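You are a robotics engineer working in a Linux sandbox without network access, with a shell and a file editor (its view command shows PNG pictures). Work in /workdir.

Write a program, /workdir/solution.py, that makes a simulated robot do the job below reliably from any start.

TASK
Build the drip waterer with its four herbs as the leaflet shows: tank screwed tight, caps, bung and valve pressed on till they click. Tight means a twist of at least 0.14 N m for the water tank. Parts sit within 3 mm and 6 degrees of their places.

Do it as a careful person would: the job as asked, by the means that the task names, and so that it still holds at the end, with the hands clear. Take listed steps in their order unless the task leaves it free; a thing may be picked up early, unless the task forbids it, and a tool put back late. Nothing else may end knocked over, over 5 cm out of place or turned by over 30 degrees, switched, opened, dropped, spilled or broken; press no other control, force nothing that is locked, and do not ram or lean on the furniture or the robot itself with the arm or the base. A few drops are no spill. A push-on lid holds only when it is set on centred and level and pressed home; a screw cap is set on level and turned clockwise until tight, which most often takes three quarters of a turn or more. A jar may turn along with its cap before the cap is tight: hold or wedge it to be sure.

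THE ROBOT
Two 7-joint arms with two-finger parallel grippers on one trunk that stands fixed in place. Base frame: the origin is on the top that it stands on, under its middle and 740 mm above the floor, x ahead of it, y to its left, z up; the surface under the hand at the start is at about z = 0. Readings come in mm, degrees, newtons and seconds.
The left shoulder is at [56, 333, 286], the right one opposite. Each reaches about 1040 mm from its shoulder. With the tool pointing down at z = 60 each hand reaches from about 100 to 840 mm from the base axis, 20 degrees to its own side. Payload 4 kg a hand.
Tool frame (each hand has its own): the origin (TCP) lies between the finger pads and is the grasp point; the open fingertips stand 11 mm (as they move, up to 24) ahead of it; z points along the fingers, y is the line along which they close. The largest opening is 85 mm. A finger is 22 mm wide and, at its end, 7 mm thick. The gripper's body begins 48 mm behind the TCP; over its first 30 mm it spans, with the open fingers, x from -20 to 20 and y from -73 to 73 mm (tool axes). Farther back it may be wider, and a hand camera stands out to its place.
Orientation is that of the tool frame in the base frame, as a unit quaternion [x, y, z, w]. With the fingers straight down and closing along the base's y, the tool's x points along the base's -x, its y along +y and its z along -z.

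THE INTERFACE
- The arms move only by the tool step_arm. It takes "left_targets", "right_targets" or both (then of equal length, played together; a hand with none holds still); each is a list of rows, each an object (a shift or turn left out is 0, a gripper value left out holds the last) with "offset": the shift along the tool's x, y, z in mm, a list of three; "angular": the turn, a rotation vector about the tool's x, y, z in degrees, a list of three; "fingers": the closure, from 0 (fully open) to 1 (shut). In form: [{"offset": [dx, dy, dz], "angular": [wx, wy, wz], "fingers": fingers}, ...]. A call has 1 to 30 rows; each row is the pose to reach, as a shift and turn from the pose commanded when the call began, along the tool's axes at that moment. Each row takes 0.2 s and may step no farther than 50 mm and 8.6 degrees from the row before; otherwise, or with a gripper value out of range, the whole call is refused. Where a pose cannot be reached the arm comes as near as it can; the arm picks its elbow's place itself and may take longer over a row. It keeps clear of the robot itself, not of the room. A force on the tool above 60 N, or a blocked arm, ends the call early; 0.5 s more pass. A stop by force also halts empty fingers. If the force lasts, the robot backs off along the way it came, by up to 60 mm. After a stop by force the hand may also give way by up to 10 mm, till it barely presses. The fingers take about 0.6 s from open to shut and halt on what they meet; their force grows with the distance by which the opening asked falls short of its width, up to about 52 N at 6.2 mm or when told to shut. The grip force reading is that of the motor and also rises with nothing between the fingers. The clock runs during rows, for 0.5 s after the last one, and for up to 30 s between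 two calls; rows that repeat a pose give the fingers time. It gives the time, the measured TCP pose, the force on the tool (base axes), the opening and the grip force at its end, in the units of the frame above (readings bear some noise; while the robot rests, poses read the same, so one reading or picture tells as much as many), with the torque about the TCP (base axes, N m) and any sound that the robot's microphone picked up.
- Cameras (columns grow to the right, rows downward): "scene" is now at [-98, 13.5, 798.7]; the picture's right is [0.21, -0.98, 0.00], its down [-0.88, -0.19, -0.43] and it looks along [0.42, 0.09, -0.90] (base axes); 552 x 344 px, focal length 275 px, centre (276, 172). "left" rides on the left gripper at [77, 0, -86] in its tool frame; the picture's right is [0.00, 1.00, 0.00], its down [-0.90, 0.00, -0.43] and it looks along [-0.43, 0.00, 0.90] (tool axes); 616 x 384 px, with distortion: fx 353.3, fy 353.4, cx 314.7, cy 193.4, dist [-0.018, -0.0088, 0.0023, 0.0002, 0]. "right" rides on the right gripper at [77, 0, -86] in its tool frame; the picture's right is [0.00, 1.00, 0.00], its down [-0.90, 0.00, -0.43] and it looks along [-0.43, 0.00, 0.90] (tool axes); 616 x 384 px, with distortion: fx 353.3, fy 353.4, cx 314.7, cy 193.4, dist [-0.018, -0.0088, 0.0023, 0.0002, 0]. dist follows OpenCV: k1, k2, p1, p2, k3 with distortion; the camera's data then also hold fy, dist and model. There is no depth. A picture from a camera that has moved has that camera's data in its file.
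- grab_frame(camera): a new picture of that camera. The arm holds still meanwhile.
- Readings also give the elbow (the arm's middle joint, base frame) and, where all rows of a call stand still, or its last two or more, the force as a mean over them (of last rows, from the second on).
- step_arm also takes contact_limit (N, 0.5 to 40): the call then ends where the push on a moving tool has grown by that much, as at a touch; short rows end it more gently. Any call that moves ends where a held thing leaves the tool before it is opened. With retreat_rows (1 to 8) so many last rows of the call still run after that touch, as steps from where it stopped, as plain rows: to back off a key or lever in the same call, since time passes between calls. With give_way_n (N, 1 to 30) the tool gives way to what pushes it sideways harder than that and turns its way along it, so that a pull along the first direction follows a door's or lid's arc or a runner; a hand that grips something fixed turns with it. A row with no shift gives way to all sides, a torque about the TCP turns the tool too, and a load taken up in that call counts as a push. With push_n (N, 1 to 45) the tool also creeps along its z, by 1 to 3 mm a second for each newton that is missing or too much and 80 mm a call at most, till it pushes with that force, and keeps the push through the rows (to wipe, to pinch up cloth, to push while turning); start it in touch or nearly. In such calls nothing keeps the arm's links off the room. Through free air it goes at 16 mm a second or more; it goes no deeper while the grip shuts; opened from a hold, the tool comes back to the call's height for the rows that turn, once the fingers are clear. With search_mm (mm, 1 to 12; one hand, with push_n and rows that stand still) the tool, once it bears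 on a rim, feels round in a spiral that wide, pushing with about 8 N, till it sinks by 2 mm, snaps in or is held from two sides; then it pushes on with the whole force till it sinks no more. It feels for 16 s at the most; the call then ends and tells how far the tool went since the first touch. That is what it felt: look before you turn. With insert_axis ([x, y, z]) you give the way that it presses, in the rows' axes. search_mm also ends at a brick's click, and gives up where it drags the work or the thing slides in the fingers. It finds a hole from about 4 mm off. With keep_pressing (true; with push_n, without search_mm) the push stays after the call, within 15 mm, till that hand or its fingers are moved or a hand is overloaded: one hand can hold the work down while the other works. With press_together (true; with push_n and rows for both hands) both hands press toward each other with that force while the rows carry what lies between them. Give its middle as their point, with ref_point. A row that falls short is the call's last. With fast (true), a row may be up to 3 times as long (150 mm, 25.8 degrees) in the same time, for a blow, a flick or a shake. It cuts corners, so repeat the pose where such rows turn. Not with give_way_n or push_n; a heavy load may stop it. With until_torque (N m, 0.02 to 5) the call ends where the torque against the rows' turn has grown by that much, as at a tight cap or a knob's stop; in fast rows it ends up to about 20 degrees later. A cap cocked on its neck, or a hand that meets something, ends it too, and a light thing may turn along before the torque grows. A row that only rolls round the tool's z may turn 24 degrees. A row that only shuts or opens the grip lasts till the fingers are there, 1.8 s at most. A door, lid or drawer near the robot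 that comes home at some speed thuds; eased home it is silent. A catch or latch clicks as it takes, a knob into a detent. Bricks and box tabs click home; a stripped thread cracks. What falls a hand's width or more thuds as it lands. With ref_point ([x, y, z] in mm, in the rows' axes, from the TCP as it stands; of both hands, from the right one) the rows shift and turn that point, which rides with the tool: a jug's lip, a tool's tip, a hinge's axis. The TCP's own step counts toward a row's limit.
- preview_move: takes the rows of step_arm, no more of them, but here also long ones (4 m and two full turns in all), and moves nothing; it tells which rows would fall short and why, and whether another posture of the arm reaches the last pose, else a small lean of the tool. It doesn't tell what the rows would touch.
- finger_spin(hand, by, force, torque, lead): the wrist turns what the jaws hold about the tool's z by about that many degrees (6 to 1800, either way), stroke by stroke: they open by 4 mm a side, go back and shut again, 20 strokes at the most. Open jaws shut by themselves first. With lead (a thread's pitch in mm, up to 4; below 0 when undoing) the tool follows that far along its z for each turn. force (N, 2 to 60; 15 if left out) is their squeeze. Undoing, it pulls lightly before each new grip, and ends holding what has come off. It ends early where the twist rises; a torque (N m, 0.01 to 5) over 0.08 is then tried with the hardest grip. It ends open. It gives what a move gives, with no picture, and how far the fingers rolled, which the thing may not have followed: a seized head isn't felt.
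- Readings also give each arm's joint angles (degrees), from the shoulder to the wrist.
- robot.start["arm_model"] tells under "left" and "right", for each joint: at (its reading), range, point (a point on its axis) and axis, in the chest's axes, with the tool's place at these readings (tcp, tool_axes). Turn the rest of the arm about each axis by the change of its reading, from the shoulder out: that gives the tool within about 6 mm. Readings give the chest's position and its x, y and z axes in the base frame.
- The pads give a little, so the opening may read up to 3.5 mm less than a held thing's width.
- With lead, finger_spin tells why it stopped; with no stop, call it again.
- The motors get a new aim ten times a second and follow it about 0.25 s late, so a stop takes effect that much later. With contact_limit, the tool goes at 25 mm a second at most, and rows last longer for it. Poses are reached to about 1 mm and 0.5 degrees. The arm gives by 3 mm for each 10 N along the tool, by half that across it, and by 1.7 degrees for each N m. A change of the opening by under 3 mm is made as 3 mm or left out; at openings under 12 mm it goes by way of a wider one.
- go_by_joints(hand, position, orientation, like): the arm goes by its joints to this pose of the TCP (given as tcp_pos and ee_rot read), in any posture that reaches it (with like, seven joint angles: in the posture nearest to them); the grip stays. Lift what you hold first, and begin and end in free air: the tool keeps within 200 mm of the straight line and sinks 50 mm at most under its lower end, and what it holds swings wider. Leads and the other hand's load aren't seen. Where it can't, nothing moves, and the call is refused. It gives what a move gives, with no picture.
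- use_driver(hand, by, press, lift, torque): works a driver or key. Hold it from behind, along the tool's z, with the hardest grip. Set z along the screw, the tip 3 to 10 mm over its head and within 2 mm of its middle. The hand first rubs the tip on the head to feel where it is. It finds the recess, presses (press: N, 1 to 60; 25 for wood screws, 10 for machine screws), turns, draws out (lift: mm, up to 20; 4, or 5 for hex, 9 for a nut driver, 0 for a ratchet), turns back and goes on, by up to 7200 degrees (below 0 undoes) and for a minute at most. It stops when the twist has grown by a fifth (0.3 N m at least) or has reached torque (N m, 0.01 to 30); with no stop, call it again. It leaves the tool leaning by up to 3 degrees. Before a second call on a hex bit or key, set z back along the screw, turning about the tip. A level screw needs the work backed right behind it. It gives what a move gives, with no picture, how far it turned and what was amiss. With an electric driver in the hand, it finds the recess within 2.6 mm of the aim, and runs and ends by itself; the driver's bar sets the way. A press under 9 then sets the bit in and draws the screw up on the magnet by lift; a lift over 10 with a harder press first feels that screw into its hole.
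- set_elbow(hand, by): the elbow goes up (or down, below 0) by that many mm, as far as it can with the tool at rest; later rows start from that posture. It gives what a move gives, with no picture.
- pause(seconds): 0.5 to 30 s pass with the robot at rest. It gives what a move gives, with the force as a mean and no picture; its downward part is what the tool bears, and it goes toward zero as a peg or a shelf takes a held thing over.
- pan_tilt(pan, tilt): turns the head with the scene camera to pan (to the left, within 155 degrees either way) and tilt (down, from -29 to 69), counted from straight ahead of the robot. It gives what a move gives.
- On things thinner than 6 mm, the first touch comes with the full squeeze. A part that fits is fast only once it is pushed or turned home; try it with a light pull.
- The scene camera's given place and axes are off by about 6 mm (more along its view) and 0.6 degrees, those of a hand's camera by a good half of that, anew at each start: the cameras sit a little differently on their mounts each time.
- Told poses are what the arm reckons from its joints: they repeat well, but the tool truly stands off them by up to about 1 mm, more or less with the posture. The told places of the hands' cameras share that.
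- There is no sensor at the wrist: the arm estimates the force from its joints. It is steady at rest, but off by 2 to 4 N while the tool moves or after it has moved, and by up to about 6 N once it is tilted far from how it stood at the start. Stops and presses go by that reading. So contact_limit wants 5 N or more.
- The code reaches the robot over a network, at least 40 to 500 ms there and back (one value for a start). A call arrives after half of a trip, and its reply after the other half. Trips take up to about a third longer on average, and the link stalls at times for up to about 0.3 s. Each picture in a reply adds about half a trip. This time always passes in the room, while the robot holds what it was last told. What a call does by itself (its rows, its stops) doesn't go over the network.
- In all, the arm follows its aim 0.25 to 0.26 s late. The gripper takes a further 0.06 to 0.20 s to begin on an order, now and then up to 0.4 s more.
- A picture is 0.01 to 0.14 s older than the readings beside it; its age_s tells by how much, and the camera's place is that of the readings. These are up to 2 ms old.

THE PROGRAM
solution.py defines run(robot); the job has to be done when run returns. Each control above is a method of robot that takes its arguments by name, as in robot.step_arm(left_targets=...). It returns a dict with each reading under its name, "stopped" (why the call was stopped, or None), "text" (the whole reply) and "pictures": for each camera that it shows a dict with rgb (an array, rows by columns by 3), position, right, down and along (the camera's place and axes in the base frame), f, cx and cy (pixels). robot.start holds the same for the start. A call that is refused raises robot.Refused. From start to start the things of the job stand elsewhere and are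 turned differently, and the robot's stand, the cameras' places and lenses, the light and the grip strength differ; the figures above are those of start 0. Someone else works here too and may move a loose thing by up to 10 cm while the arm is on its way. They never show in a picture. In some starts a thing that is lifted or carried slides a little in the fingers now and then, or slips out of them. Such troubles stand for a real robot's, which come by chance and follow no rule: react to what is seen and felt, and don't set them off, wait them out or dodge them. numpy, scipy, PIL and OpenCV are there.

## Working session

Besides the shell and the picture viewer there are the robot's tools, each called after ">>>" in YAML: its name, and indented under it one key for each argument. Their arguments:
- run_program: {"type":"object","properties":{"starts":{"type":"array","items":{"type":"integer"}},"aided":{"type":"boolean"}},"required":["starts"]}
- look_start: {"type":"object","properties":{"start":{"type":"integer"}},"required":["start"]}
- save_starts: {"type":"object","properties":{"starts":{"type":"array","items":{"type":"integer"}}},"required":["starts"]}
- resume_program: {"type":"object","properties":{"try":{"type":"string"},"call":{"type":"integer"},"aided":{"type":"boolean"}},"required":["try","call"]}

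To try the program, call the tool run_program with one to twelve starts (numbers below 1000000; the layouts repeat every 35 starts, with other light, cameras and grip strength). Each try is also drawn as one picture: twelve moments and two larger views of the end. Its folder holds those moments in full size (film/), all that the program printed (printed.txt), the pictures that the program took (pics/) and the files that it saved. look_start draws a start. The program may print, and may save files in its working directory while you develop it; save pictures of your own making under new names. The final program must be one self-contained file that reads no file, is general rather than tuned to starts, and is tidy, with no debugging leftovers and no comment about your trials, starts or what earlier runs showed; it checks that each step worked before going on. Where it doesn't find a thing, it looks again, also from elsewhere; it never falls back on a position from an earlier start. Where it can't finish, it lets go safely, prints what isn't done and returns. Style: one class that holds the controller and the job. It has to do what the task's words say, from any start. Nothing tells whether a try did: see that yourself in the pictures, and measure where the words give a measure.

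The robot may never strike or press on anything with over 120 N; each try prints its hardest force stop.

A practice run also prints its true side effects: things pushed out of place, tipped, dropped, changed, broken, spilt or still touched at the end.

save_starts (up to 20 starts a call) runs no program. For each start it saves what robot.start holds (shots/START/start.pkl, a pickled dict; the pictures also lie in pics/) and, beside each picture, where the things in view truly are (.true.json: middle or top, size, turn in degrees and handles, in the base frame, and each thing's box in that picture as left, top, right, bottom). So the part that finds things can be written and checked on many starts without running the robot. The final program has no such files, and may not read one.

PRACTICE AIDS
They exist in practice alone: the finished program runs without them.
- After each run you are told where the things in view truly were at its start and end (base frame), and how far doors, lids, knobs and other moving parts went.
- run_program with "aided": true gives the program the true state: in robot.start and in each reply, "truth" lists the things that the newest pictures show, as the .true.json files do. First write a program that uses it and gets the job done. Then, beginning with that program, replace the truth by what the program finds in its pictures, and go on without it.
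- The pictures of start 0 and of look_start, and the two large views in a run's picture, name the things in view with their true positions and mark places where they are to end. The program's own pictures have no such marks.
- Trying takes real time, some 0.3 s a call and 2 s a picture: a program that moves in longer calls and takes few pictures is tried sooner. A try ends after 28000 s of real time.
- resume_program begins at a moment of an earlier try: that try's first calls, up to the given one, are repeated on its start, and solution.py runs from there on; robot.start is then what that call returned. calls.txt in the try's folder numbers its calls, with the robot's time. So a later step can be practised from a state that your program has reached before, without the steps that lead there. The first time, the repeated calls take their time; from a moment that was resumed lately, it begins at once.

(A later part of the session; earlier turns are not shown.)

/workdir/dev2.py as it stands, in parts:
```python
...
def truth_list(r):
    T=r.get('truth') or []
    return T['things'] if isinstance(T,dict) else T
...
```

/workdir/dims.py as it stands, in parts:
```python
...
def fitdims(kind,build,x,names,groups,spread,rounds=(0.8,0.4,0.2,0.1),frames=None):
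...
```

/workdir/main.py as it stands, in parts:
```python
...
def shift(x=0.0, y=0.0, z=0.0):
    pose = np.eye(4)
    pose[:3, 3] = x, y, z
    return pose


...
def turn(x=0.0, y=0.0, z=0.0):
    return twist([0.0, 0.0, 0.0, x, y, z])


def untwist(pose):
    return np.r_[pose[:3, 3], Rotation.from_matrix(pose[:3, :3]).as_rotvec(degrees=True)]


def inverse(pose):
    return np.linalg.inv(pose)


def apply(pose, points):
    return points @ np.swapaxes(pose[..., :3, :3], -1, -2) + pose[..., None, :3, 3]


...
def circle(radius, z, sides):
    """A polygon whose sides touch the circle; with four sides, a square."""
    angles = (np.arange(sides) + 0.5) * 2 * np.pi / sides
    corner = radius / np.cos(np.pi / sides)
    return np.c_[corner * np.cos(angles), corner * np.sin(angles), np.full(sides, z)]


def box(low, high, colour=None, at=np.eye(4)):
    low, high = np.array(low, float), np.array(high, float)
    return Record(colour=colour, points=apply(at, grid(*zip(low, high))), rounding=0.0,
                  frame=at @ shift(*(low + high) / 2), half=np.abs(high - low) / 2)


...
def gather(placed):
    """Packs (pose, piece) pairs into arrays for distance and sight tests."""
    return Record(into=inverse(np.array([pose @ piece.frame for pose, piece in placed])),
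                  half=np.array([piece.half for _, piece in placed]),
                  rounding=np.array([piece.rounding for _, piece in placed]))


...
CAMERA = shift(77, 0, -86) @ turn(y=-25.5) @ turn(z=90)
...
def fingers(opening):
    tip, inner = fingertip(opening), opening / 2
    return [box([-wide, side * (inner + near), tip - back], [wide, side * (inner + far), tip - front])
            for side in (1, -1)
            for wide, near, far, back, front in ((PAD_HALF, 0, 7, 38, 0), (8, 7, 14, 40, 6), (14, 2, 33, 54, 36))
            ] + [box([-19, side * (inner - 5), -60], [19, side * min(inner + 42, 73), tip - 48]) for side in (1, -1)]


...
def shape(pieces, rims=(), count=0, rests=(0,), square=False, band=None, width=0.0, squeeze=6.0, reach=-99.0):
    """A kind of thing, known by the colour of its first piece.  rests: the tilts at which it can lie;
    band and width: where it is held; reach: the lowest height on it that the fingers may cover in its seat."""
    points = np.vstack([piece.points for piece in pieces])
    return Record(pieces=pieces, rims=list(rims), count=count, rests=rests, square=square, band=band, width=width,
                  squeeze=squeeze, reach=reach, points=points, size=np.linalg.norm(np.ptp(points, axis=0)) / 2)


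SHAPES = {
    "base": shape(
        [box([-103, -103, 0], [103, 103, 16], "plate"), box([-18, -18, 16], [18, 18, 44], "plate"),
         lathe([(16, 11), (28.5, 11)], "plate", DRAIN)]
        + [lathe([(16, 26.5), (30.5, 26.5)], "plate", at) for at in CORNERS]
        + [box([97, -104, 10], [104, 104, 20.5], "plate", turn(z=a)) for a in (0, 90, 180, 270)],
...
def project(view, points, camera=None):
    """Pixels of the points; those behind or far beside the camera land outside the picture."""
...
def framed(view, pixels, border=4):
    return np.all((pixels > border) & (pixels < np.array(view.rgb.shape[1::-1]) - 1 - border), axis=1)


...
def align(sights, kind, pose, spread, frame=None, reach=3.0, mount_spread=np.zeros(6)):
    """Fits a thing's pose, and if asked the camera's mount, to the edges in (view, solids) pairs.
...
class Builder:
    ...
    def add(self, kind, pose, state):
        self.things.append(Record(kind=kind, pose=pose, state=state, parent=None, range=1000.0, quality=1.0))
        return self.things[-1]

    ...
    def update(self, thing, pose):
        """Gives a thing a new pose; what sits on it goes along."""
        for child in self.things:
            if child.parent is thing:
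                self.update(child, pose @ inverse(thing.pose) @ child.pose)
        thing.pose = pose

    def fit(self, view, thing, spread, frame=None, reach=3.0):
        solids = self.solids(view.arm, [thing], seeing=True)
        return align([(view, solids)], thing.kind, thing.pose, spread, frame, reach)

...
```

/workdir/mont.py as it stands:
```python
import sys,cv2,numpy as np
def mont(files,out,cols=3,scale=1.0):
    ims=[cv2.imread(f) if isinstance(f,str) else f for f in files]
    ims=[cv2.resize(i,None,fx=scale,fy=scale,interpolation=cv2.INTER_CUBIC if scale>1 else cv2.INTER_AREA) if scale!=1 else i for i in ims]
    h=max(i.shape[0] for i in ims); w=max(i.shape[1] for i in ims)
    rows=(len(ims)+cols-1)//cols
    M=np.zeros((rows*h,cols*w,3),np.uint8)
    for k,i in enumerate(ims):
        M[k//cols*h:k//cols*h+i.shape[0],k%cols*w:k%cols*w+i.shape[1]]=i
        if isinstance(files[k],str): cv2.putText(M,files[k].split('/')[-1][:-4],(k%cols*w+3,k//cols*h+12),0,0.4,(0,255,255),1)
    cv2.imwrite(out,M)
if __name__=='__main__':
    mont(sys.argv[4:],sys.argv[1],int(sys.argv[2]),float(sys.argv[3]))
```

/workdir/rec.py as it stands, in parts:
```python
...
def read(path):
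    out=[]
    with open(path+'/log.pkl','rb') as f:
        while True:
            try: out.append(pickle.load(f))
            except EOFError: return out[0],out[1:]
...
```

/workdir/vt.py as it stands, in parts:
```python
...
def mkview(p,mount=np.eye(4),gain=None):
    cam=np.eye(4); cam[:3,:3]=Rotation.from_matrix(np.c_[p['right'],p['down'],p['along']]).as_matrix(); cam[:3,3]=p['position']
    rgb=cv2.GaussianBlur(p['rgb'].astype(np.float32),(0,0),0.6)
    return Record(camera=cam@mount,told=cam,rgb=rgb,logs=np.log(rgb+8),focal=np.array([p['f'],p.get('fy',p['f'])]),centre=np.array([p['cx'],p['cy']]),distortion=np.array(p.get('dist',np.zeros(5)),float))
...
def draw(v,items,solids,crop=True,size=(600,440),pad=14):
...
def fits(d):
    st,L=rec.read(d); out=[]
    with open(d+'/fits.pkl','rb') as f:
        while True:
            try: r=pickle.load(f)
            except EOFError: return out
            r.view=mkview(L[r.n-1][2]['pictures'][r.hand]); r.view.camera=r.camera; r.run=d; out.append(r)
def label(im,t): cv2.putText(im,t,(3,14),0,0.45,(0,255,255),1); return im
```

View /workdir/runs/018_start0/film.png

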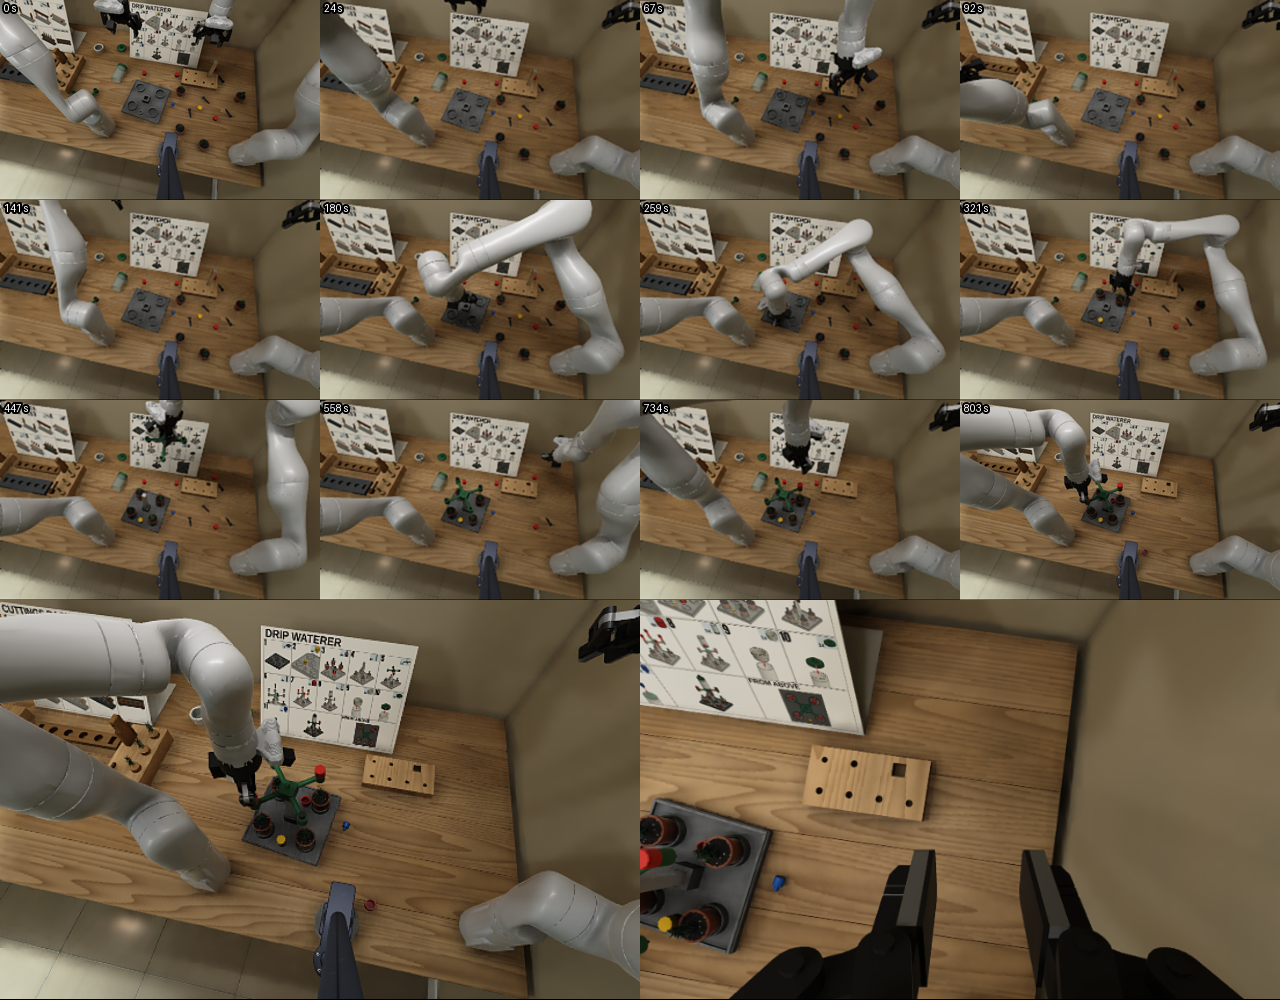

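```bash
cd /workdir; for s in 2 5; do grep -v 'stopped in row\|fit_held\|confirm herb\|learn_grip herb\|install herb' runs/018_start$s/log.txt | cut -c1-170 | sed 's/ | t [0-9.]* / /; s/ M \[.*\] o/ o/' | awk '/^== 1 /{skip=1} /^== 5 /{skip=0} !skip' | head -70; echo; done
```

```text
  [13] find_rack rack sup 1.00 n 27 ch [ 0.6 -0.7  0.   0.   0.   0.4] at [ 435.1 -206.7   15.5] err None None
things [] 23 bench [ 268.9 -286. ]
== 0 bung call 77 t 200.6 cpu 38
  [79] confirm bung sup 0.90 n 41 ch [-0.  -0.3  0.   0.   0.   0. ] at [ 448.2 -332.7   12.5] err None None
  [83] learn_grip bung sup 0.97 n 38 ch [ 0.4 -0.2  0.   0.   0.   0. ] at [ 448.6 -332.9   12.5] err None None
  [88] held bung slide [ 0.  0.  0. -0. -0.  0.] err None None
  [88] locate base sup 0.96 n 209 ch [-0.1 -0.6  0.   0.   0.  -0.1] at [308.8  49.4  22. ] err [-0.2 -0.6  0. ] (-90.0, 0)
    left 8.1 left [227.3, 51.3, 64.8] F [-1.7, 0.8, -1.9] o 24.0
  [92] held bung slide [-2.  -0.8  2.8 -0.  -1.2  0. ] err None None
  [92] locate base sup 0.91 n 193 ch [ 0.2 -0.3  0.   0.   0.   0. ] at [309.   49.1  22. ] err [ 0.  -0.9  0. ] (-90.0, 0)
    left 4.5 left [227.4, 51.2, 64.4] F [1.0, 0.0, -1.2] o 24.0
    pressed 15, left 1.9 left [227.4, 51.2, 61.8] F [2.6, 0.5, 14.8] o 24.0
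   [96] heard: snap
    pressed 30, left -3.6 left [227.5, 51.1, 56.3] F [2.4, 1.4, 29.1] o 24.0
    pressed 45, left -9.8 left [227.8, 51.0, 50.1] F [0.0, 2.3, 36.7] o 23.7
  [100] install bung sup 1.00 n 35 ch [-0.8  0.5  1.3  0.9 -0.3  0. ] at [230.2  49.9  32.3] err None None
== 5 post call 163 t 374.3 cpu 53
  [166] confirm post sup 0.25 n 101 ch [ 1.4 -0.   0.   0.   0.   0. ] at [ 462.5 -254.    79. ] err [0.5 1.  0. ] (-90.0, 0)
  [168] find_rack rack sup 0.69 n 35 ch [-1.1  0.3  0.   0.   0.  -0.2] at [ 434.  -204.7   15.5] err None None
  [170] confirm post sup 0.22 n 100 ch [ 2.  -1.8  0.   0.   0.  -0.1] at [ 462.3 -253.6   79. ] err [0.3 1.4 0. ] (-90.0, 0)
  [175] find_rack rack sup 0.61 n 33 ch [-0.   0.3  0.   0.   0.  -0.3] at [ 433.9 -204.4   15.5] err None None
  [177] confirm post sup 0.38 n 100 ch [ 2.9 -2.5  0.   0.   0.  -4.9] at [ 462.9 -254.1   79. ] err [0.9 0.9 0. ] (-90.0, 0)
  [181] learn_grip post sup 0.51 n 74 ch [ 0.3 -0.6  0.   0.   0.   0. ] at [ 463.2 -255.    79. ] err [ 1.2 -1.   0. ] (-94.0, 0)
  [185] held post slide [ 0.  0.  0. -0. -0.  0.] err [ 1.  -0.3 -0.1] 0
  [185] locate base sup 0.79 n 211 ch [0.4 0.9 0.  0.  0.  0. ] at [309.   50.4  22. ] err [0.  0.4 0. ] (-90.0, 0)
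    left -0.3 left [308.3, 50.8, 154.6] F [1.3, -0.4, 3.1] o 19.8
  [190] install post sup 0.42 n 125 ch [-0.  -0.2  0.6  0.1  0.3 -0. ] at [309.   50.1  91.6] err [-0.   0.1  0.6] (-90.0, 0)
  [190] locate post sup 0.42 n 125 ch [ 0.  -0.4  0.   0.   0.  -0. ] at [309.   49.9  91. ] err [ 0.  -0.1  0. ] (-90.0, 0)
== 6 cross call 190 t 433.8 cpu 62
  [194] confirm cross sup 0.99 n 430 ch [-1.1  1.   0.   0.   0.  -1.7] at [317.  294.1  21. ] err [0.  0.1 0. ] (-1.0, 0)
  [198] learn_grip cross sup 0.76 n 411 ch [ 0.2 -0.7  0.   0.   0.   0. ] at [317.2 293.4  21. ] err [ 0.2 -0.6 -0. ] (-1.0, 0)
  [202] held cross slide [ 0.  0. -0. -0. -0. -0.] err [ 0.3 -0.3 -0.4] 0
  [202] locate base sup 0.64 n 162 ch [ 0.3 -0.5  0.   0.   0.  -0.1] at [309.3  49.8  22. ] err [ 0.3 -0.2  0. ] (-90.0, 0)
    left -0.1 left [309.5, 50.3, 185.1] F [0.8, -0.1, 0.4] o 38.1
  [207] install cross sup 0.92 n 351 ch [-0.2  0.7  0.5 -0.2 -0.2  0.7] at [309.2  50.2 169.5] err [0.2 0.2 0.5] (1.0, 0)
  [207] locate cross sup 0.90 n 353 ch [-0.3  0.7  0.   0.   0.   0.6] at [309.   50.2 169. ] err [0.  0.2 0. ] (1.0, 0)
== 7 dripper call 207 t 470.4 cpu 66
  [210] confirm dripper sup 1.00 n 61 ch [ 0.3 -0.   0.   0.   0.  -0.6] at [ 240.5 -286.     6.2] err [0.5 0.  0.2] (160.0, 86)
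  [214] learn_grip dripper sup 0.77 n 79 ch [-0.8 -0.4  0.   0.   0.   0. ] at [ 240.  -286.5    6.2] err [ 0.  -0.5  0.2] (158.0, 85)
  [218] held dripper slide [ 0.  0. -0. -0. -0. -0.] err [ 0.2  0.5 -0.8] 2
  [218] locate cross sup 0.00 n 0 ch [0. 0. 0. 0. 0. 0.] at [309.   50.2 169. ] err [0.  0.2 0. ] (1.0, 0)
the base wasn't found
== 7 dripper call 229 t 523.8 cpu 72
  [231] held dripper slide [ 0.  0. -0. -0. -0. -0.] err [ 0.1  0.2 -0.4] 1
  [231] locate cross sup 0.00 n 0 ch [0. 0. 0. 0. 0. 0.] at [309.   50.2 169. ] err [0.  0.2 0. ] (1.0, 0)
the base wasn't found
== 7 dripper call 241 t 556.1 cpu 76
  [243] held dripper slide [ 0.  0. -0. -0. -0. -0.] err [ 0.4  0.5 -0.4] 2
  [243] locate cross sup 0.00 n 0 ch [0. 0. 0. 0. 0. 0.] at [309.   50.2 169. ] err [0.  0.2 0. ] (1.0, 0)
the base wasn't found
== 7 dripper call 253 t 588.3 cpu 80
  [255] held dripper slide [ 0.  0. -0. -0. -0. -0.] err [ 0.8  0.5 -0. ] 1
  [255] locate cross sup 0.00 n 0 ch [0. 0. 0. 0. 0. 0.] at [309.   50.2 169. ] err [0.  0.2 0. ] (1.0, 0)
the base wasn't found
== 7 dripper call 265 t 620.4 cpu 83
  [267] held dripper slide [ 2.   0.9  3.1  0.2 -6.5 -1. ] err [-0.4 -2.3 -0.8] 5
  [267] locate cross sup 0.00 n 0 ch [0. 0. 0. 0. 0. 0.] at [309.   50.2 169. ] err [0.  0.2 0. ] (1.0, 0)
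the base wasn't found

  [11] find_rack rack sup 0.78 n 27 ch [0.3 0.1 0.  0.  0.  0.1] at [ 437.7 -405.    15.5] err None None
things [] 23 bench [ 266.2 -267.8]
== 0 bung call 81 t 221.6 cpu 36
  [85] confirm bung sup 0.93 n 58 ch [-0.2  0.5  0.   0.   0.   0. ] at [ 138.  -389.8   12.5] err None None
  [89] learn_grip bung sup 0.78 n 50 ch [-1.  -0.4  0.   0.   0.   0. ] at [ 136.8 -390.4   12.5] err None None
  [92] held bung slide [ 0.  0.  0.  0. -0. -0.] err None None
  [92] locate base sup 0.79 n 725 ch [ 0.9 -0.8  0.   0.   0.  -0.2] at [ 309.3 -150.6   22. ] err [ 0.3 -0.6  0. ] (-90.0, 0)
    left 6.5 right [234.7, -149.0, 63.0] F [-0.3, -0.9, -1.7] o 24.0
    pressed 15, left 4.8 right [235.0, -148.8, 61.3] F [-0.3, -2.9, 14.1] o 24.0
   [96] heard: snap
    pressed 30, left -0.5 right [234.9, -148.8, 56.0] F [-0.7, -3.5, 28.4] o 24.0
    pressed 45, left -4.0 right [235.4, -148.9, 52.5] F [-1.2, -3.5, 39.7] o 24.0
  [100] install bung sup 0.97 n 39 ch [ 0.1  0.1 -1.3 -0.   1.   0. ] at [ 231.4 -150.3   29.7] err None None
== 5 post call 164 t 409.8 cpu 50
  [167] confirm post sup 0.45 n 116 ch [-1.3 -1.3  0.   0.   0.  -4.8] at [ 462.5 -453.4   79. ] err [0.5 1.6 0. ] (-90.0, 0)
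  [171] learn_grip post sup 0.65 n 66 ch [-1.2 -2.6  0.   0.   0.   0. ] at [ 461.2 -456.    79. ] err [-0.8 -1.   0. ] (-96.0, 0)
  [175] held post slide [0. 0. 0. 0. 0. 0.] err [ 1.2 -0.9 -0.6] 0
  [175] locate base sup 0.83 n 228 ch [-0.4 -0.2  0.   0.   0.   0. ] at [ 308.6 -150.4   22. ] err [-0.4 -0.4  0. ] (-90.0, 0)
    left 0.2 right [306.7, -149.3, 157.2] F [1.1, -0.8, 0.7] o 20.0
  [180] install post sup 0.44 n 135 ch [-0.5  0.3 -3.3  0.1 -0.1  0.1] at [ 308.  -150.2   87.7] err [-1.  -0.2 -3.3] (0.0, 0)
  [180] locate post sup 0.40 n 136 ch [-0.8  0.1  0.   0.   0.   0.1] at [ 307.8 -150.3   91. ] err [-1.2 -0.3  0. ] (0.0, 0)
== 6 cross call 180 t 445.9 cpu 53
  [183] confirm cross sup 0.98 n 444 ch [-1.6 -0.7  0.   0.   0.  -0.4] at [256.   59.4  21. ] err [0.  0.4 0. ] (-87.0, 0)
  [187] learn_grip cross sup 0.81 n 425 ch [-0.2 -0.1  0.   0.   0.   0. ] at [255.5  59.3  21. ] err [-0.5  0.3 -0. ] (-88.0, 0)
  [191] held cross slide [ 0.  0. -0.  0.  0.  0.] err [-0.1  0.3 -0.6] 0
  [191] locate base sup 0.77 n 166 ch [ 0.1 -0.2  0.   0.   0.  -0. ] at [ 308.7 -150.6   22. ] err [-0.3 -0.6  0. ] (-90.0, 0)
    left 0.2 right [308.5, -150.3, 185.6] F [-0.4, 0.2, -0.1] o 39.2
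  [196] install cross sup 0.89 n 360 ch [ 0.8 -0.   0.5  0.2 -0.2 -0.1] at [ 308.7 -150.5  169.5] err [-0.3 -0.5  0.5] (180.0, 0)
  [196] locate cross sup 0.85 n 363 ch [ 0.6  0.   0.   0.   0.  -0.1] at [ 308.5 -150.4  169. ] err [-0.5 -0.4  0. ] (180.0, 0)
== 7 dripper call 196 t 482.4 cpu 57
the dripper is out of reach
== 7 dripper call 201 t 507.7 cpu 88
the dripper is out of reach
== 7 dripper call 201 t 507.7 cpu 109
the dripper is out of reach
== 7 dripper call 201 t 507.7 cpu 128
the dripper is out of reach
== 7 dripper call 201 t 507.7 cpu 149
the dripper is out of reach
```

```bash
cd /workdir; cat > t14.py <<'EOF'
from vt import *
import sys
d=sys.argv[1]; kinds=sys.argv[2].split(','); who=sys.argv[3].split(','); ims=[]; seen=set()
for r in fits(d):
    if r.kind in kinds and r.who in who and (r.n,r.kind) not in seen:
        seen.add((r.n,r.kind)); ims.append(label(draw(r.view,[(r.kind,r.fit.pose)],r.solids,size=(320,300)),f'{r.n} {r.who} {r.fit.support:.2f}'))
mont(ims[:20],'tmp/a.png',5)
EOF
python3 t14.py runs/018_start0 cap,bung,post learn_grip,fit_held,confirm
```

```text
(no output)
```

View /workdir/tmp/a.png

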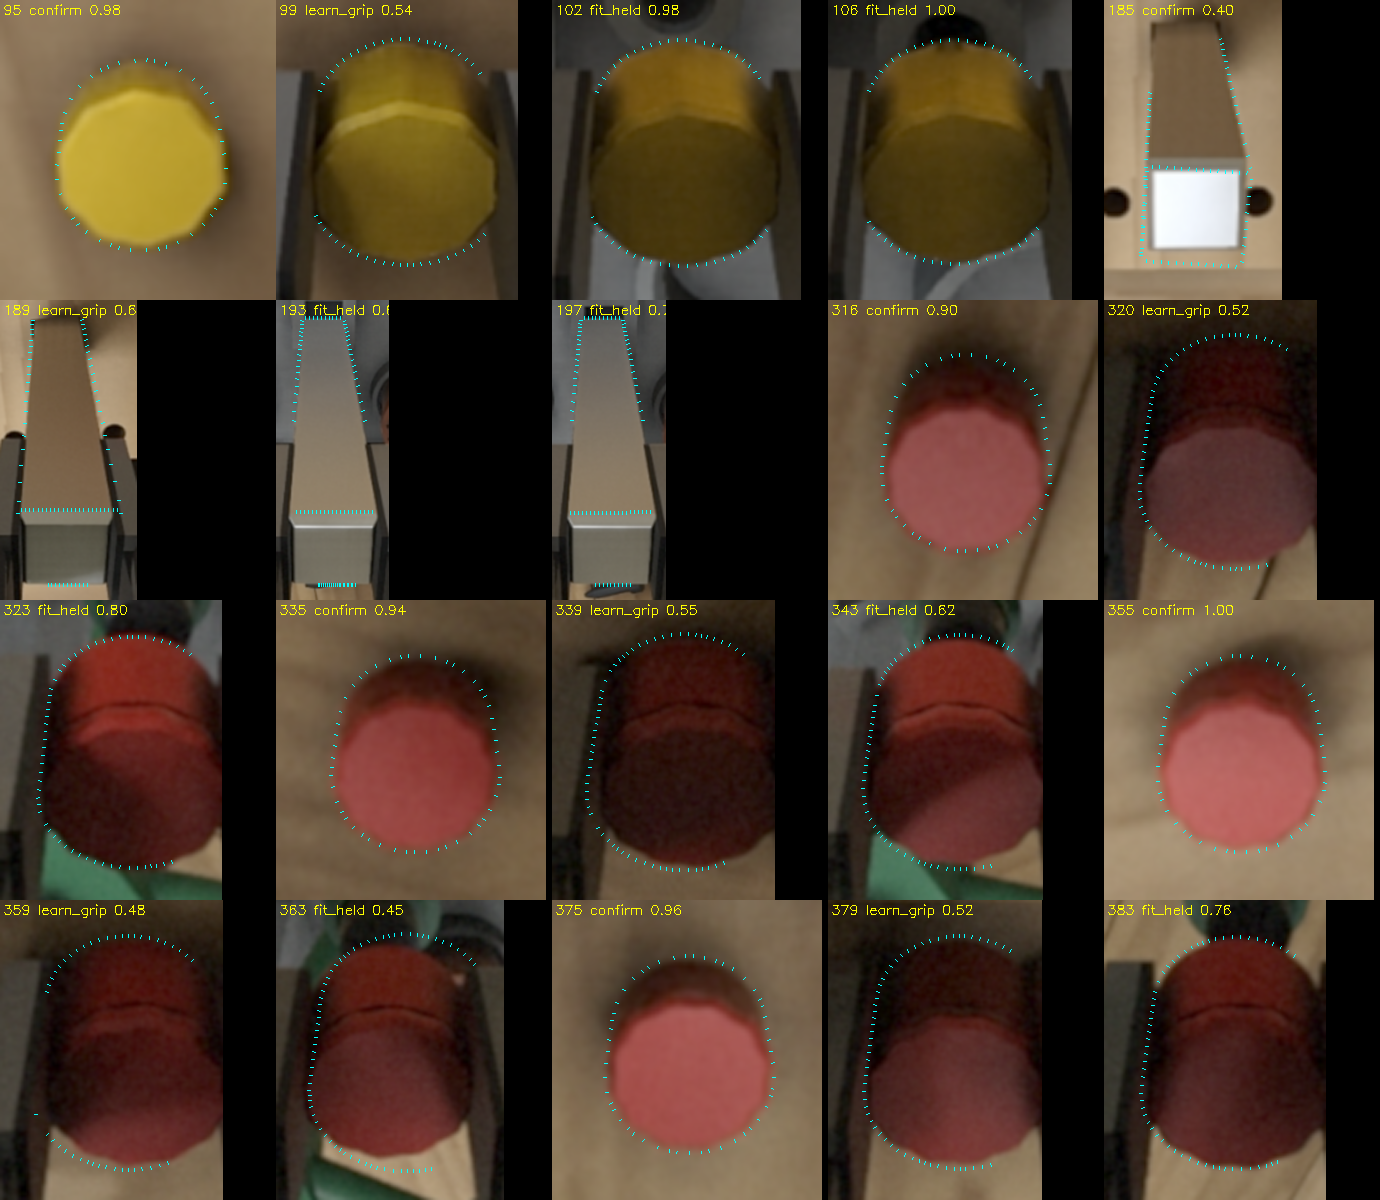

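```bash
cd /workdir; cat > t15.py <<'EOF'
from vt import *
import glob
ims=[]
for d in ['runs/018_start0','runs/018_start2','runs/016_start4','runs/016_start16']:
    st,L=rec.read(d); R=dict(st); k=0
    for name,a,r in L:
        if isinstance(r,str): continue
        R.update({k:v for k,v in r.items()})
        if name=='grab_frame' and a['camera']!='scene' and R[a['camera']+'_opening']>84:
            k+=1
            if k!=3: continue
            v=mkview(r['pictures'][a['camera']]); tool=v.told@inverse(CAMERA); op=R[a['camera']+'_opening']
            T=shift(*R[a['camera']+'_tcp_pos']); T[:3,:3]=Rotation.from_quat(R[a['camera']+'_ee_rot']).as_matrix()
            print(op,untwist(inverse(T)@tool))
            for x0 in (70,420):
                im=cv2.resize(r['pictures'][a['camera']]['rgb'][230:384,x0:x0+140,::-1],None,fx=2.8,fy=2.8,interpolation=cv2.INTER_CUBIC); im=(255*(im/255.)**0.6).astype('uint8')
                for f in fingers(op)[0:4:3]:
                    for u in project(v,apply(T,f.points)): cv2.circle(im,tuple((((u-[x0,230])+.5)*2.8).astype(int).tolist()),2,(0,255,255),-1)
                ims.append(im)
mont(ims,'tmp/a.png',4)
EOF
python3 t15.py; cat dims.py
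```

```text
85.3 [ 0.01  0.38  0.01  0.06  0.18 -0.01]
85.1 [ 0.41  0.39  0.3   0.09 -0.05 -0.16]
85.0 [-0.18 -0.52 -0.2   0.14 -0.08  0.17]
85.1 [ 0.23 -0.17  0.13  0.07 -0.11 -0.02]
from vt import *
def cost(groups,kind):
    tot=0;n=0
    for sights,pose in groups:
        for v,s in sights:
            P,o,c=outline(v,kind,pose,s)
            if not len(P): continue
            e,w=edge_offsets(v,project(v,apply(pose,P)),o,c,2.5)
            tot+=(w*np.log1p((e/0.6)**2)+(1-w)*1.0).sum(); n+=len(e)
    return tot/n
def fitdims(kind,build,x,names,groups,spread,rounds=(0.8,0.4,0.2,0.1),frames=None):
    x=np.array(x,float); old=SHAPES[kind]
    def setx(x): SHAPES[kind]=build(*x)
    for st in rounds:
        setx(x)
        groups=[(s,align(s,kind,p,spread,reach=2.5).pose) for s,p in groups]
        c0=cost(groups,kind)
        for k in range(len(x)):
            for sg in (1,-1):
                moved=False
                for _ in range(4):
                    y=x.copy(); y[k]+=sg*st; setx(y); c=cost(groups,kind)
                    if c<c0-1e-4: x,c0,moved=y,c,True
                    else: break
                if moved: break
        setx(x); print(round(c0,3),' '.join(f'{n}={v:.1f}' for n,v in zip(names.split(),x)))
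    return groups
```

View /workdir/tmp/a.png

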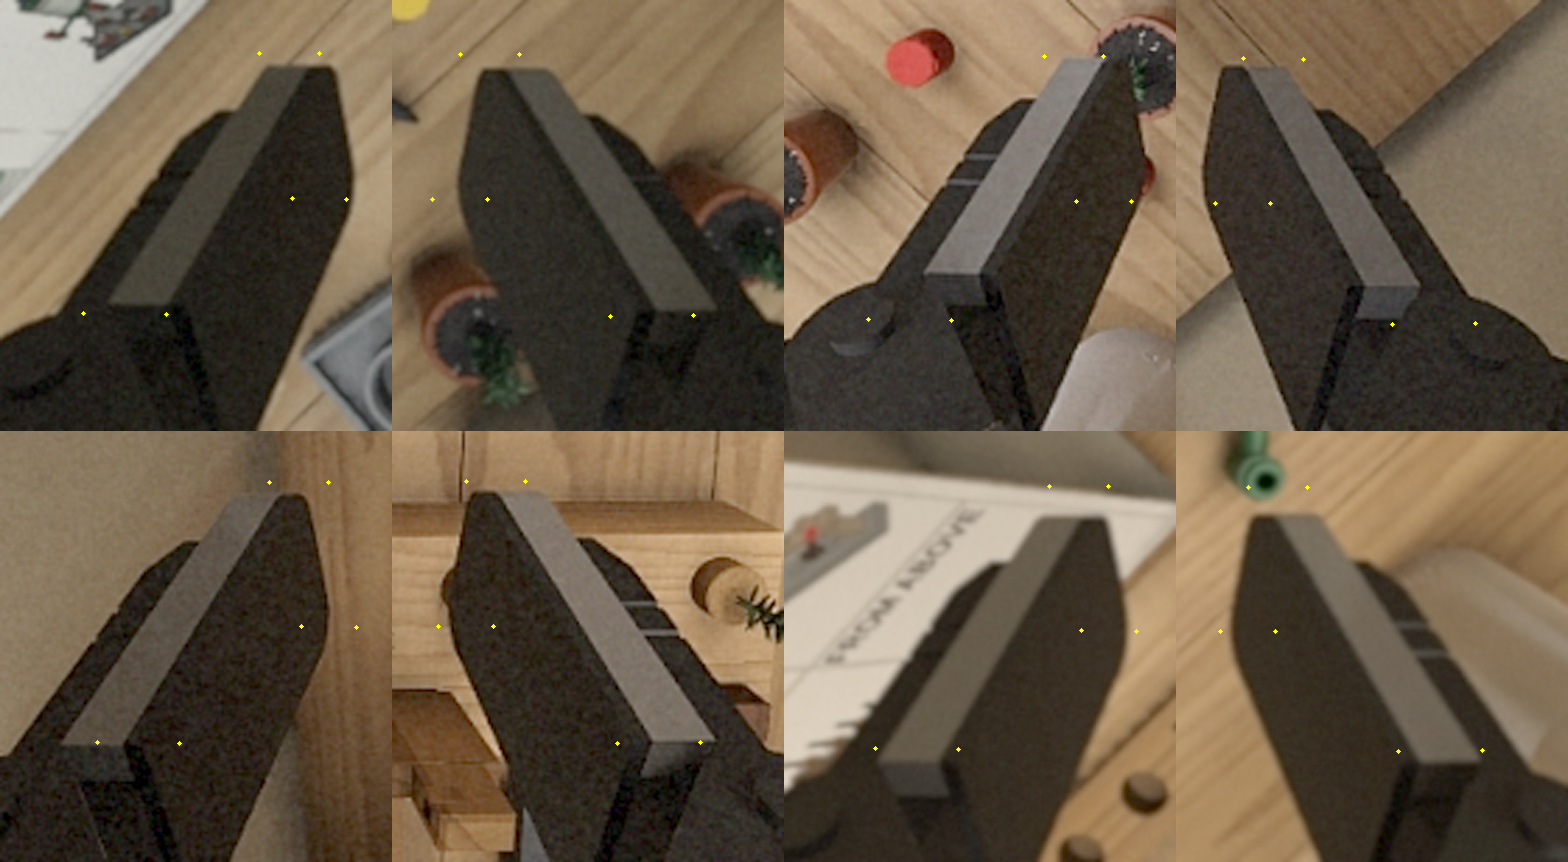

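```bash
cd /workdir; cat > t16.py <<'EOF'
from vt import *
import glob, dims, dev2
def slab(profile,y0,y1,colour):
    pts=np.array([[s*x,y,z] for x,z in profile for s in(1,-1) for y in (y0,y1)],float)
    p=box(pts.min(0),pts.max(0),colour); p.points=pts; return p
def build(t,c,w,y0,th,k):
    return shape([slab([(w,-27),(w,t-c),(k*w,t-0.25*c),(0.1,t)],s*y0,s*(y0+th),'black') for s in(1,-1)]+[box([-8,s*49,-60],[8,s*58,4]) for s in(1,-1)]+[box([-19,s*37,-60],[19,s*73,-24]) for s in(1,-1)])
NONE=gather([(shift(z=-9999),box([0,0,0],[1,1,1]))])
def load():
    C=[]
    for d in sorted(glob.glob('runs/01[345678]_*')):
        try: st,L=rec.read(d)
        except Exception: continue
        R=dict(st); V={'left':[],'right':[]}; base=None; moved=False
        for n,(name,a,r) in enumerate(L):
            if isinstance(r,str): continue
            R.update(r)
            if name=='grab_frame' and a['camera']!='scene' and R[a['camera']+'_opening']>84.5:
                h=a['camera']; v=mkview(r['pictures'][h]); T=shift(*R[h+'_tcp_pos']); T[:3,:3]=Rotation.from_quat(R[h+'_ee_rot']).as_matrix()
                tb=[t for t in dev2.truth_list(r) if t['name']=='waterer base']
                v.tool=T; v.base=tb and shift(*tb[0]['centre'][:2])@turn(z=tb[0]['yaw']+90); v.n=n; V[h].append(v)
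        for h in V:
            if len(V[h])>=3: C.append((d,h,V[h][:9]))
    return C
if __name__=='__main__':
    C=load(); print(len(C))
    x=[10,2,11,42.5,7,0.6]; SHAPES['hand']=build(*x); G=[]
    for d,h,V in C:
        for v in V[:2]:
            f=align([(v,NONE)],'hand',v.tool,[3,3,3,0,0,0.3],v.tool,reach=7)
            if f.support>0.5: G.append(([(v,NONE)],f.pose))
    print(len(G))
    def b2(c,w,th,k): return build(10,c,w,42.5,th,k/10)
    G=dims.fitdims('hand',b2,[2,11,7,6],'c w th k',G[::2],[2,2,2,.2,.2,.2],rounds=(0.6,0.3,0.15))
    mont([draw(s[0][0],[('hand',p)],NONE,size=(800,330)) for s,p in G[:8]],'tmp/a.png',2)
EOF
OMP_NUM_THREADS=1 python3 t16.py
```

```text
36
72
0.702 c=2.6 w=11.0 th=7.0 k=7.8
0.452 c=2.9 w=10.7 th=7.0 k=8.7
0.291 c=3.2 w=10.7 th=6.8 k=8.7
```

View /workdir/tmp/a.png

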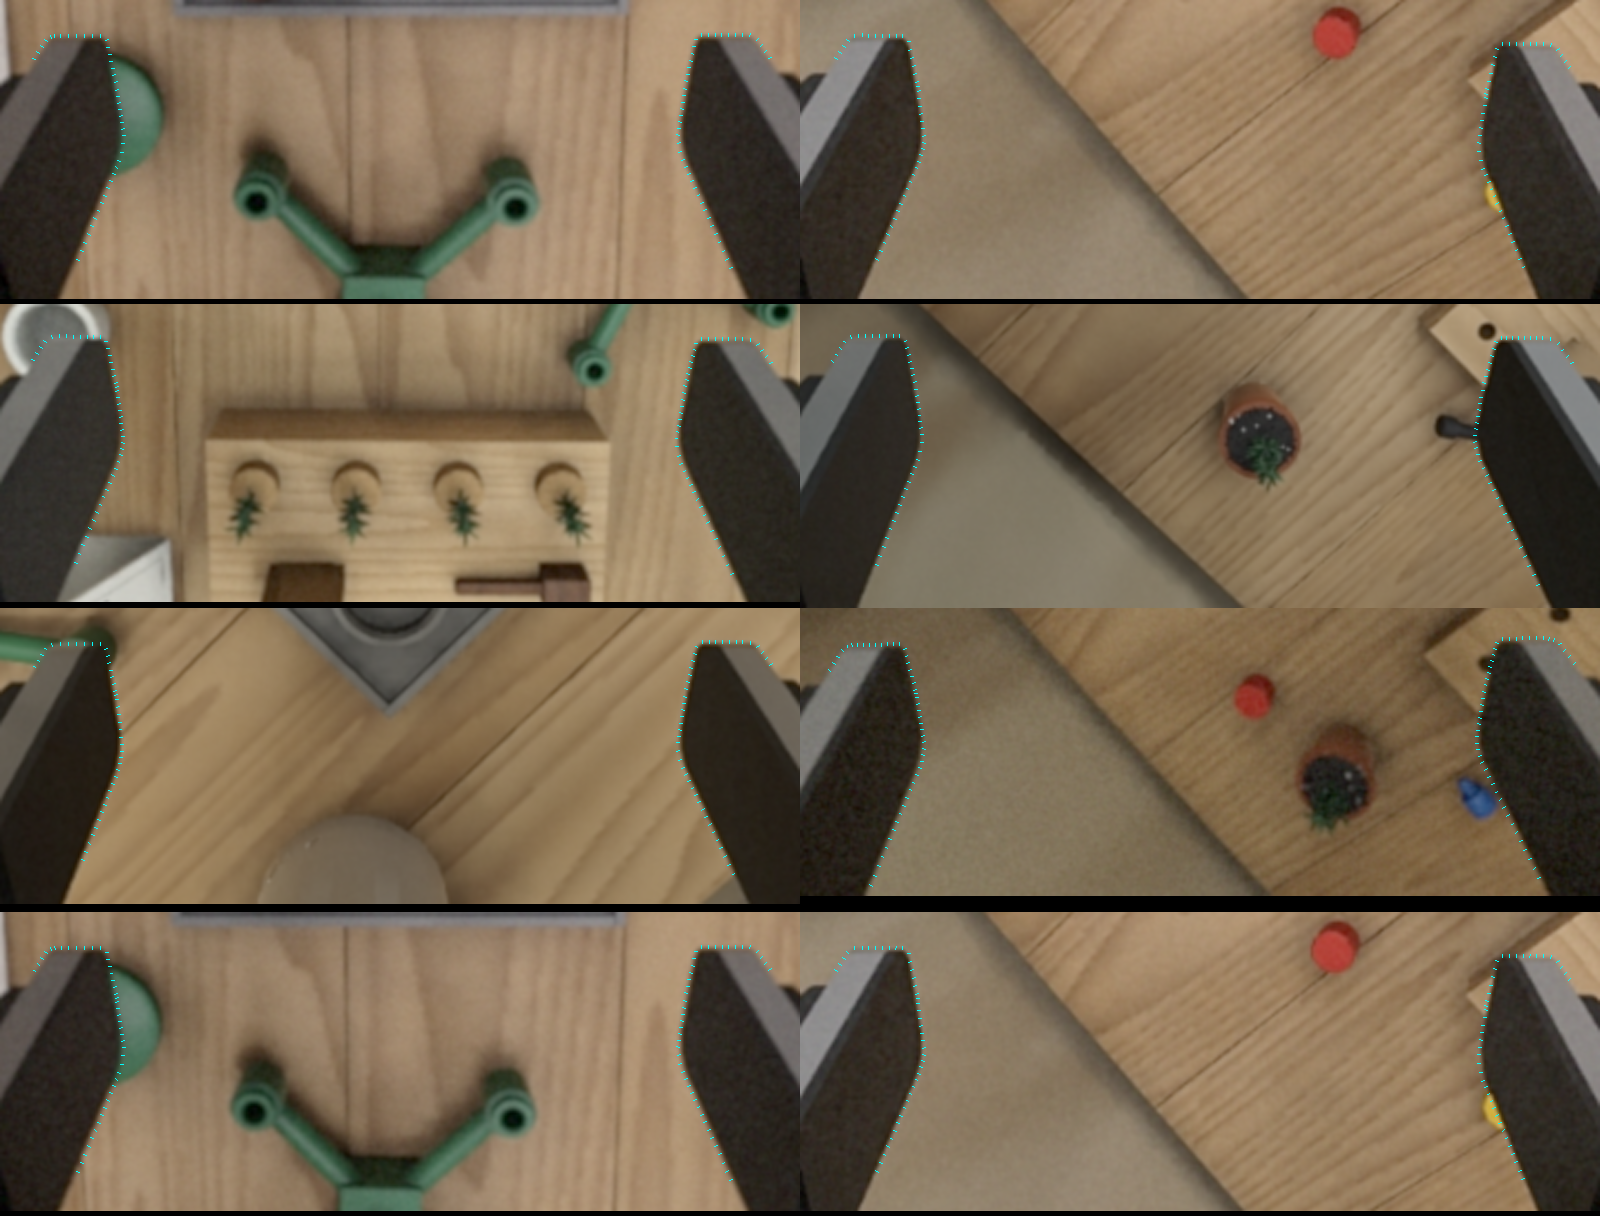

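```bash
cd /workdir; cat > t17.py <<'EOF'
from t16 import *
C=load(); SHAPES['hand']=build(10,3.2,10.7,42.5,6.8,0.87); A=[];B=[];M=[]
for d,h,V in C:
    F=[align([(v,NONE)],'hand',v.tool,[3,3,3,0,0,0.3],v.tool,reach=7) for v in V]
    ch=np.array([f.change for f in F]); sup=np.array([f.support for f in F]); med=np.median(ch,0)
    S=[]
    for v in V:
        if v.base is not None and len(v.base) and np.abs(v.base-[w for w in V if len(w.base)][0].base).max()<2:
            u=project(v,v.base[None,:3,3])
            if framed(v,u,50)[0]: S.append((v,gather([(v.tool,p) for p in fingers(85)]))); b=v.base
    out=''
    if len(S)>=3:
        f=align(S,'base',b,[.4,.4,0,0,0,.4],reach=14,mount_spread=[2.5,2.5,2.5,.25,.25,.25])
        if f.support>0.6:
            v=V[int(np.argmin(np.abs(ch-med).sum(1)))]; v2=Record(**{**vars(v),'camera':v.camera@f.mount})
            g=align([(v2,NONE)],'hand',v.tool,[3,3,3,0,0,0.3],v.tool,reach=7); B.append(g.change); M.append(untwist(f.mount)); out=f'{len(S)} {f.support:.2f} {g.change[[0,1,2,5]]}'
    A.append(med); print(d[5:],h[0],med[[0,1,2,5]],'dev',np.abs(ch-med)[sup>0.7].max(0)[[0,1,2]],'sup %.2f'%sup.min(),out)
print(np.mean(A,0),np.std(A,0)); print(np.mean(B,0),np.std(B,0),len(B)); print(np.mean(M,0),np.std(M,0))
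EOF
OMP_NUM_THREADS=1 python3 t17.py | tail -32
```

```text
014_start2 r [-3.7  0.1  7.   0.7] dev [0.7 0.7 0.8] sup 0.80 5 0.98 [-0.4  0.7  0.8 -0.2]
015_start1 l [ 3.  -2.  -0.2 -0.1] dev [1.1 1.  0.8] sup 0.79 4 0.97 [-0.1  0.5 -0.1 -0.1]
015_start1 r [ 1.4 -0.7 -2.7 -0.1] dev [1.8 1.  0.4] sup 0.81 5 0.99 [ 0.5  0.   0.7 -0.1]
015_start5 l [ 2.5 -2.6  0.9 -0.6] dev [1.2 0.9 0.5] sup 0.79 6 0.99 [0.5 0.2 0.4 0. ]
015_start5 r [-0.4 -4.5  0.4  0.2] dev [0.5 1.1 0.3] sup 0.59 4 0.99 [-0.1  0.   0.8 -0.1]
016_start11 l [-1.2 -3.2  5.4 -0.2] dev [1.1 0.7 0.4] sup 0.74 
016_start16 l [-0.6  0.2 -1.7 -0.1] dev [0.8 1.1 1.5] sup 0.80 
016_start16 r [-2.1  0.2  5.9 -0. ] dev [0.1 0.4 0.4] sup 0.94 
016_start17 l [-2.3 -0.4 -0.2  0.1] dev [0.9 1.  0.3] sup 0.92 
016_start17 r [ 2.6 -3.7  2.1 -0.2] dev [0.5 0.8 0.3] sup 0.79 
016_start31 l [-2.3 -1.8  2.9  0.3] dev [0.7 0.7 0.9] sup 0.77 
016_start31 r [0.4 1.5 4.3 0.5] dev [0.2 0.4 0.2] sup 0.99 
016_start4 l [ 3.1 -1.  -3.3 -0.2] dev [0.6 0.8 0.5] sup 0.86 
016_start4 r [ 0.7 -0.6 -3.1 -0.1] dev [0.1 0.4 0.1] sup 0.88 
016_start6 l [ 3.5 -3.  -6.   0.3] dev [0.4 0.2 0.5] sup 0.86 
016_start6 r [-0.1 -4.3  2.  -0. ] dev [0.1 0.5 0.5] sup 0.93 
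016_start7 l [ 0.3 -0.1  1.3  0.3] dev [0.3 0.2 0.1] sup 0.97 
016_start7 r [-1.   1.6  2.8 -0.1] dev [1.1 0.9 0.3] sup 0.79 3 0.96 [ 1.1  0.4  1.3 -0.2]
016_start9 l [-0.9 -0.3  7.3 -0.2] dev [0.8 0.5 0.2] sup 0.88 
016_start9 r [ 3.5  0.8 -0.4  0. ] dev [0.9 0.7 0.2] sup 0.87 
017_start0 l [ 1.8  1.4 -0.7  0.3] dev [1.1 1.2 0.4] sup 0.64 7 0.97 [0.8 0.  0.4 0.1]
017_start2 r [-3.5  0.1  7.2  0.7] dev [0.4 0.9 0.3] sup 0.82 7 0.98 [ 0.3 -0.   0.5  0.2]
017_start5 r [-0.9 -4.1  0.2  0.1] dev [0.8 0.8 0.3] sup 0.82 7 0.98 [-0.1  0.3  1.2 -0. ]
018_start0 l [ 1.9  1.3 -0.9  0.3] dev [1.5 1.5 0.5] sup 0.91 6 0.97 [ 0.4 -0.2  0.4  0.2]
018_start0 r [-0.6  4.  -3.1  0.1] dev [0.9 1.1 1.4] sup 0.57 4 0.99 [ 0.  -0.1  1.1  0.1]
018_start2 l [-1.   1.9  3.1 -0.1] dev [0.9 1.3 0.5] sup 0.82 4 0.98 [ 0.6 -0.   0.1 -0. ]
018_start2 r [-3.7  0.   7.2  0.7] dev [0.9 0.6 0.4] sup 0.88 8 0.98 [-0.3  0.1  0.8  0. ]
018_start5 l [ 2.2 -2.1  1.1 -0.6] dev [0.6 1.1 0.4] sup 0.61 5 0.94 [-0.3  0.5  0.5  0. ]
018_start5 r [-0.8 -4.1  0.1  0.1] dev [0.9 0.8 0.6] sup 0.87 8 0.98 [-0.2  0.7  0.8 -0.1]
[ 0.  -0.3  1.2  0.   0.   0.1] [2.1 2.3 3.9 0.  0.  0.3]
[ 0.2  0.1  0.7  0.   0.  -0. ] [0.5 0.5 0.3 0.  0.  0.1] 22
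[ 0.1 -0.1 -0.7 -0.  -0.1 -0.1] [2.6 1.3 4.3 0.1 0.2 0.3]
```

```bash
cd /workdir; cat > t18.py <<'EOF'
from t16 import *
st,L=rec.read('runs/018_start0'); R=dict(st)
print([r for n,a,r in L if n=='grab_frame'][3].keys()); print([r for n,a,r in L if n=='grab_frame'][3]['text'][:600])
k=0
for i,(name,a,r) in enumerate(L):
    if isinstance(r,str): continue
    R.update(r)
    if name=='grab_frame' and a['camera']=='right':
        h='right'; v=mkview(r['pictures'][h]); T=shift(*R[h+'_tcp_pos']); T[:3,:3]=Rotation.from_quat(R[h+'_ee_rot']).as_matrix()
        k+=1
        if k<26: print(i+1,L[i-1][0],untwist(inverse(T)@v.told@inverse(CAMERA)),r['pictures'][h].get('age_s'))
print({k:v for k,v in r['pictures'][a['camera']].items() if k!='rgb'})
EOF
python3 t18.py
```

```text
dict_keys(['stopped', 'text', 'taken', 'truth', 'pictures'])
taken
69 go_by_joints [-0.8  0.5 -0.3 -0.1  0.1  0.1] 0.015
71 go_by_joints [-0.6 -1.   0.1  0.  -0.   0.1] 0.035
73 go_by_joints [ 0.5 -0.5  0.5  0.1  0.1  0.1] 0.041
77 go_by_joints [ 0.1  0.8  0.7 -0.1  0.   0. ] 0.025
86 go_by_joints [-0.7  0.1  0.7 -0.1 -0.  -0.1] 0.023
88 go_by_joints [-0.2 -0.7  0.7  0.1  0.1  0.1] 0.04
93 go_by_joints [-1.2  0.9 -1.  -0.1 -0.1 -0. ] 0.044
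95 go_by_joints [-0.4  0.4  0.4 -0.  -0.1 -0. ] 0.045
99 step_arm [-0.3  0.5  0.2 -0.1 -0.1  0. ] 0.029
102 go_by_joints [-0.9  0.7  0.4 -0.  -0.  -0. ] 0.04
106 step_arm [-0.9  0.6  0.3 -0.   0.   0. ] 0.013
115 step_arm [-0.6  0.5  0.3 -0.1 -0.  -0. ] 0.033
118 step_arm [-0.4  0.8  0.1 -0.1  0.1  0.1] 0.042
122 step_arm [-0.2  0.7  0.6 -0.1  0.  -0. ] 0.028
125 go_by_joints [-0.5  1.2  0.4 -0.1  0.   0.1] 0.017
130 step_arm [-0.5  1.3  0.2 -0.1  0.   0. ] 0.023
134 step_arm [-0.1  0.8  0.4 -0.1  0.   0.1] 0.017
138 step_arm [ 0.2  0.4  0.3 -0.1  0.1 -0. ] 0.028
141 go_by_joints [0.5 0.5 0.1 0.  0.1 0.1] 0.038
146 step_arm [0.3 0.2 0.1 0.  0.  0. ] 0.034
151 step_arm [0.9 0.2 0.5 0.  0.1 0.1] 0.033
155 step_arm [ 0.8  0.2  0.5 -0.   0.   0. ] 0.025
159 go_by_joints [-0.8  0.4  0.2 -0.1 -0.   0. ] 0.028
164 step_arm [-0.5  0.3  0.1 -0.  -0.   0.1] 0.026
168 step_arm [-0.6 -0.7  0.4  0.  -0.1 -0. ] 0.02
{'position': array([222.9, 150.7, 311.4]), 'right': array([-0.9, -0.4, -0. ]), 'down': array([-0.3,  0.8,  0.5]), 'along': array([-0.2,  0.4, -0.9]), 'f': 353.3, 'cx': 314.7, 'cy': 193.4, 'fy': 353.4, 'dist': array([-0., -0.,  0.,  0.,  0.]), 'model': 'radial', 'age_s': 0.033}
```

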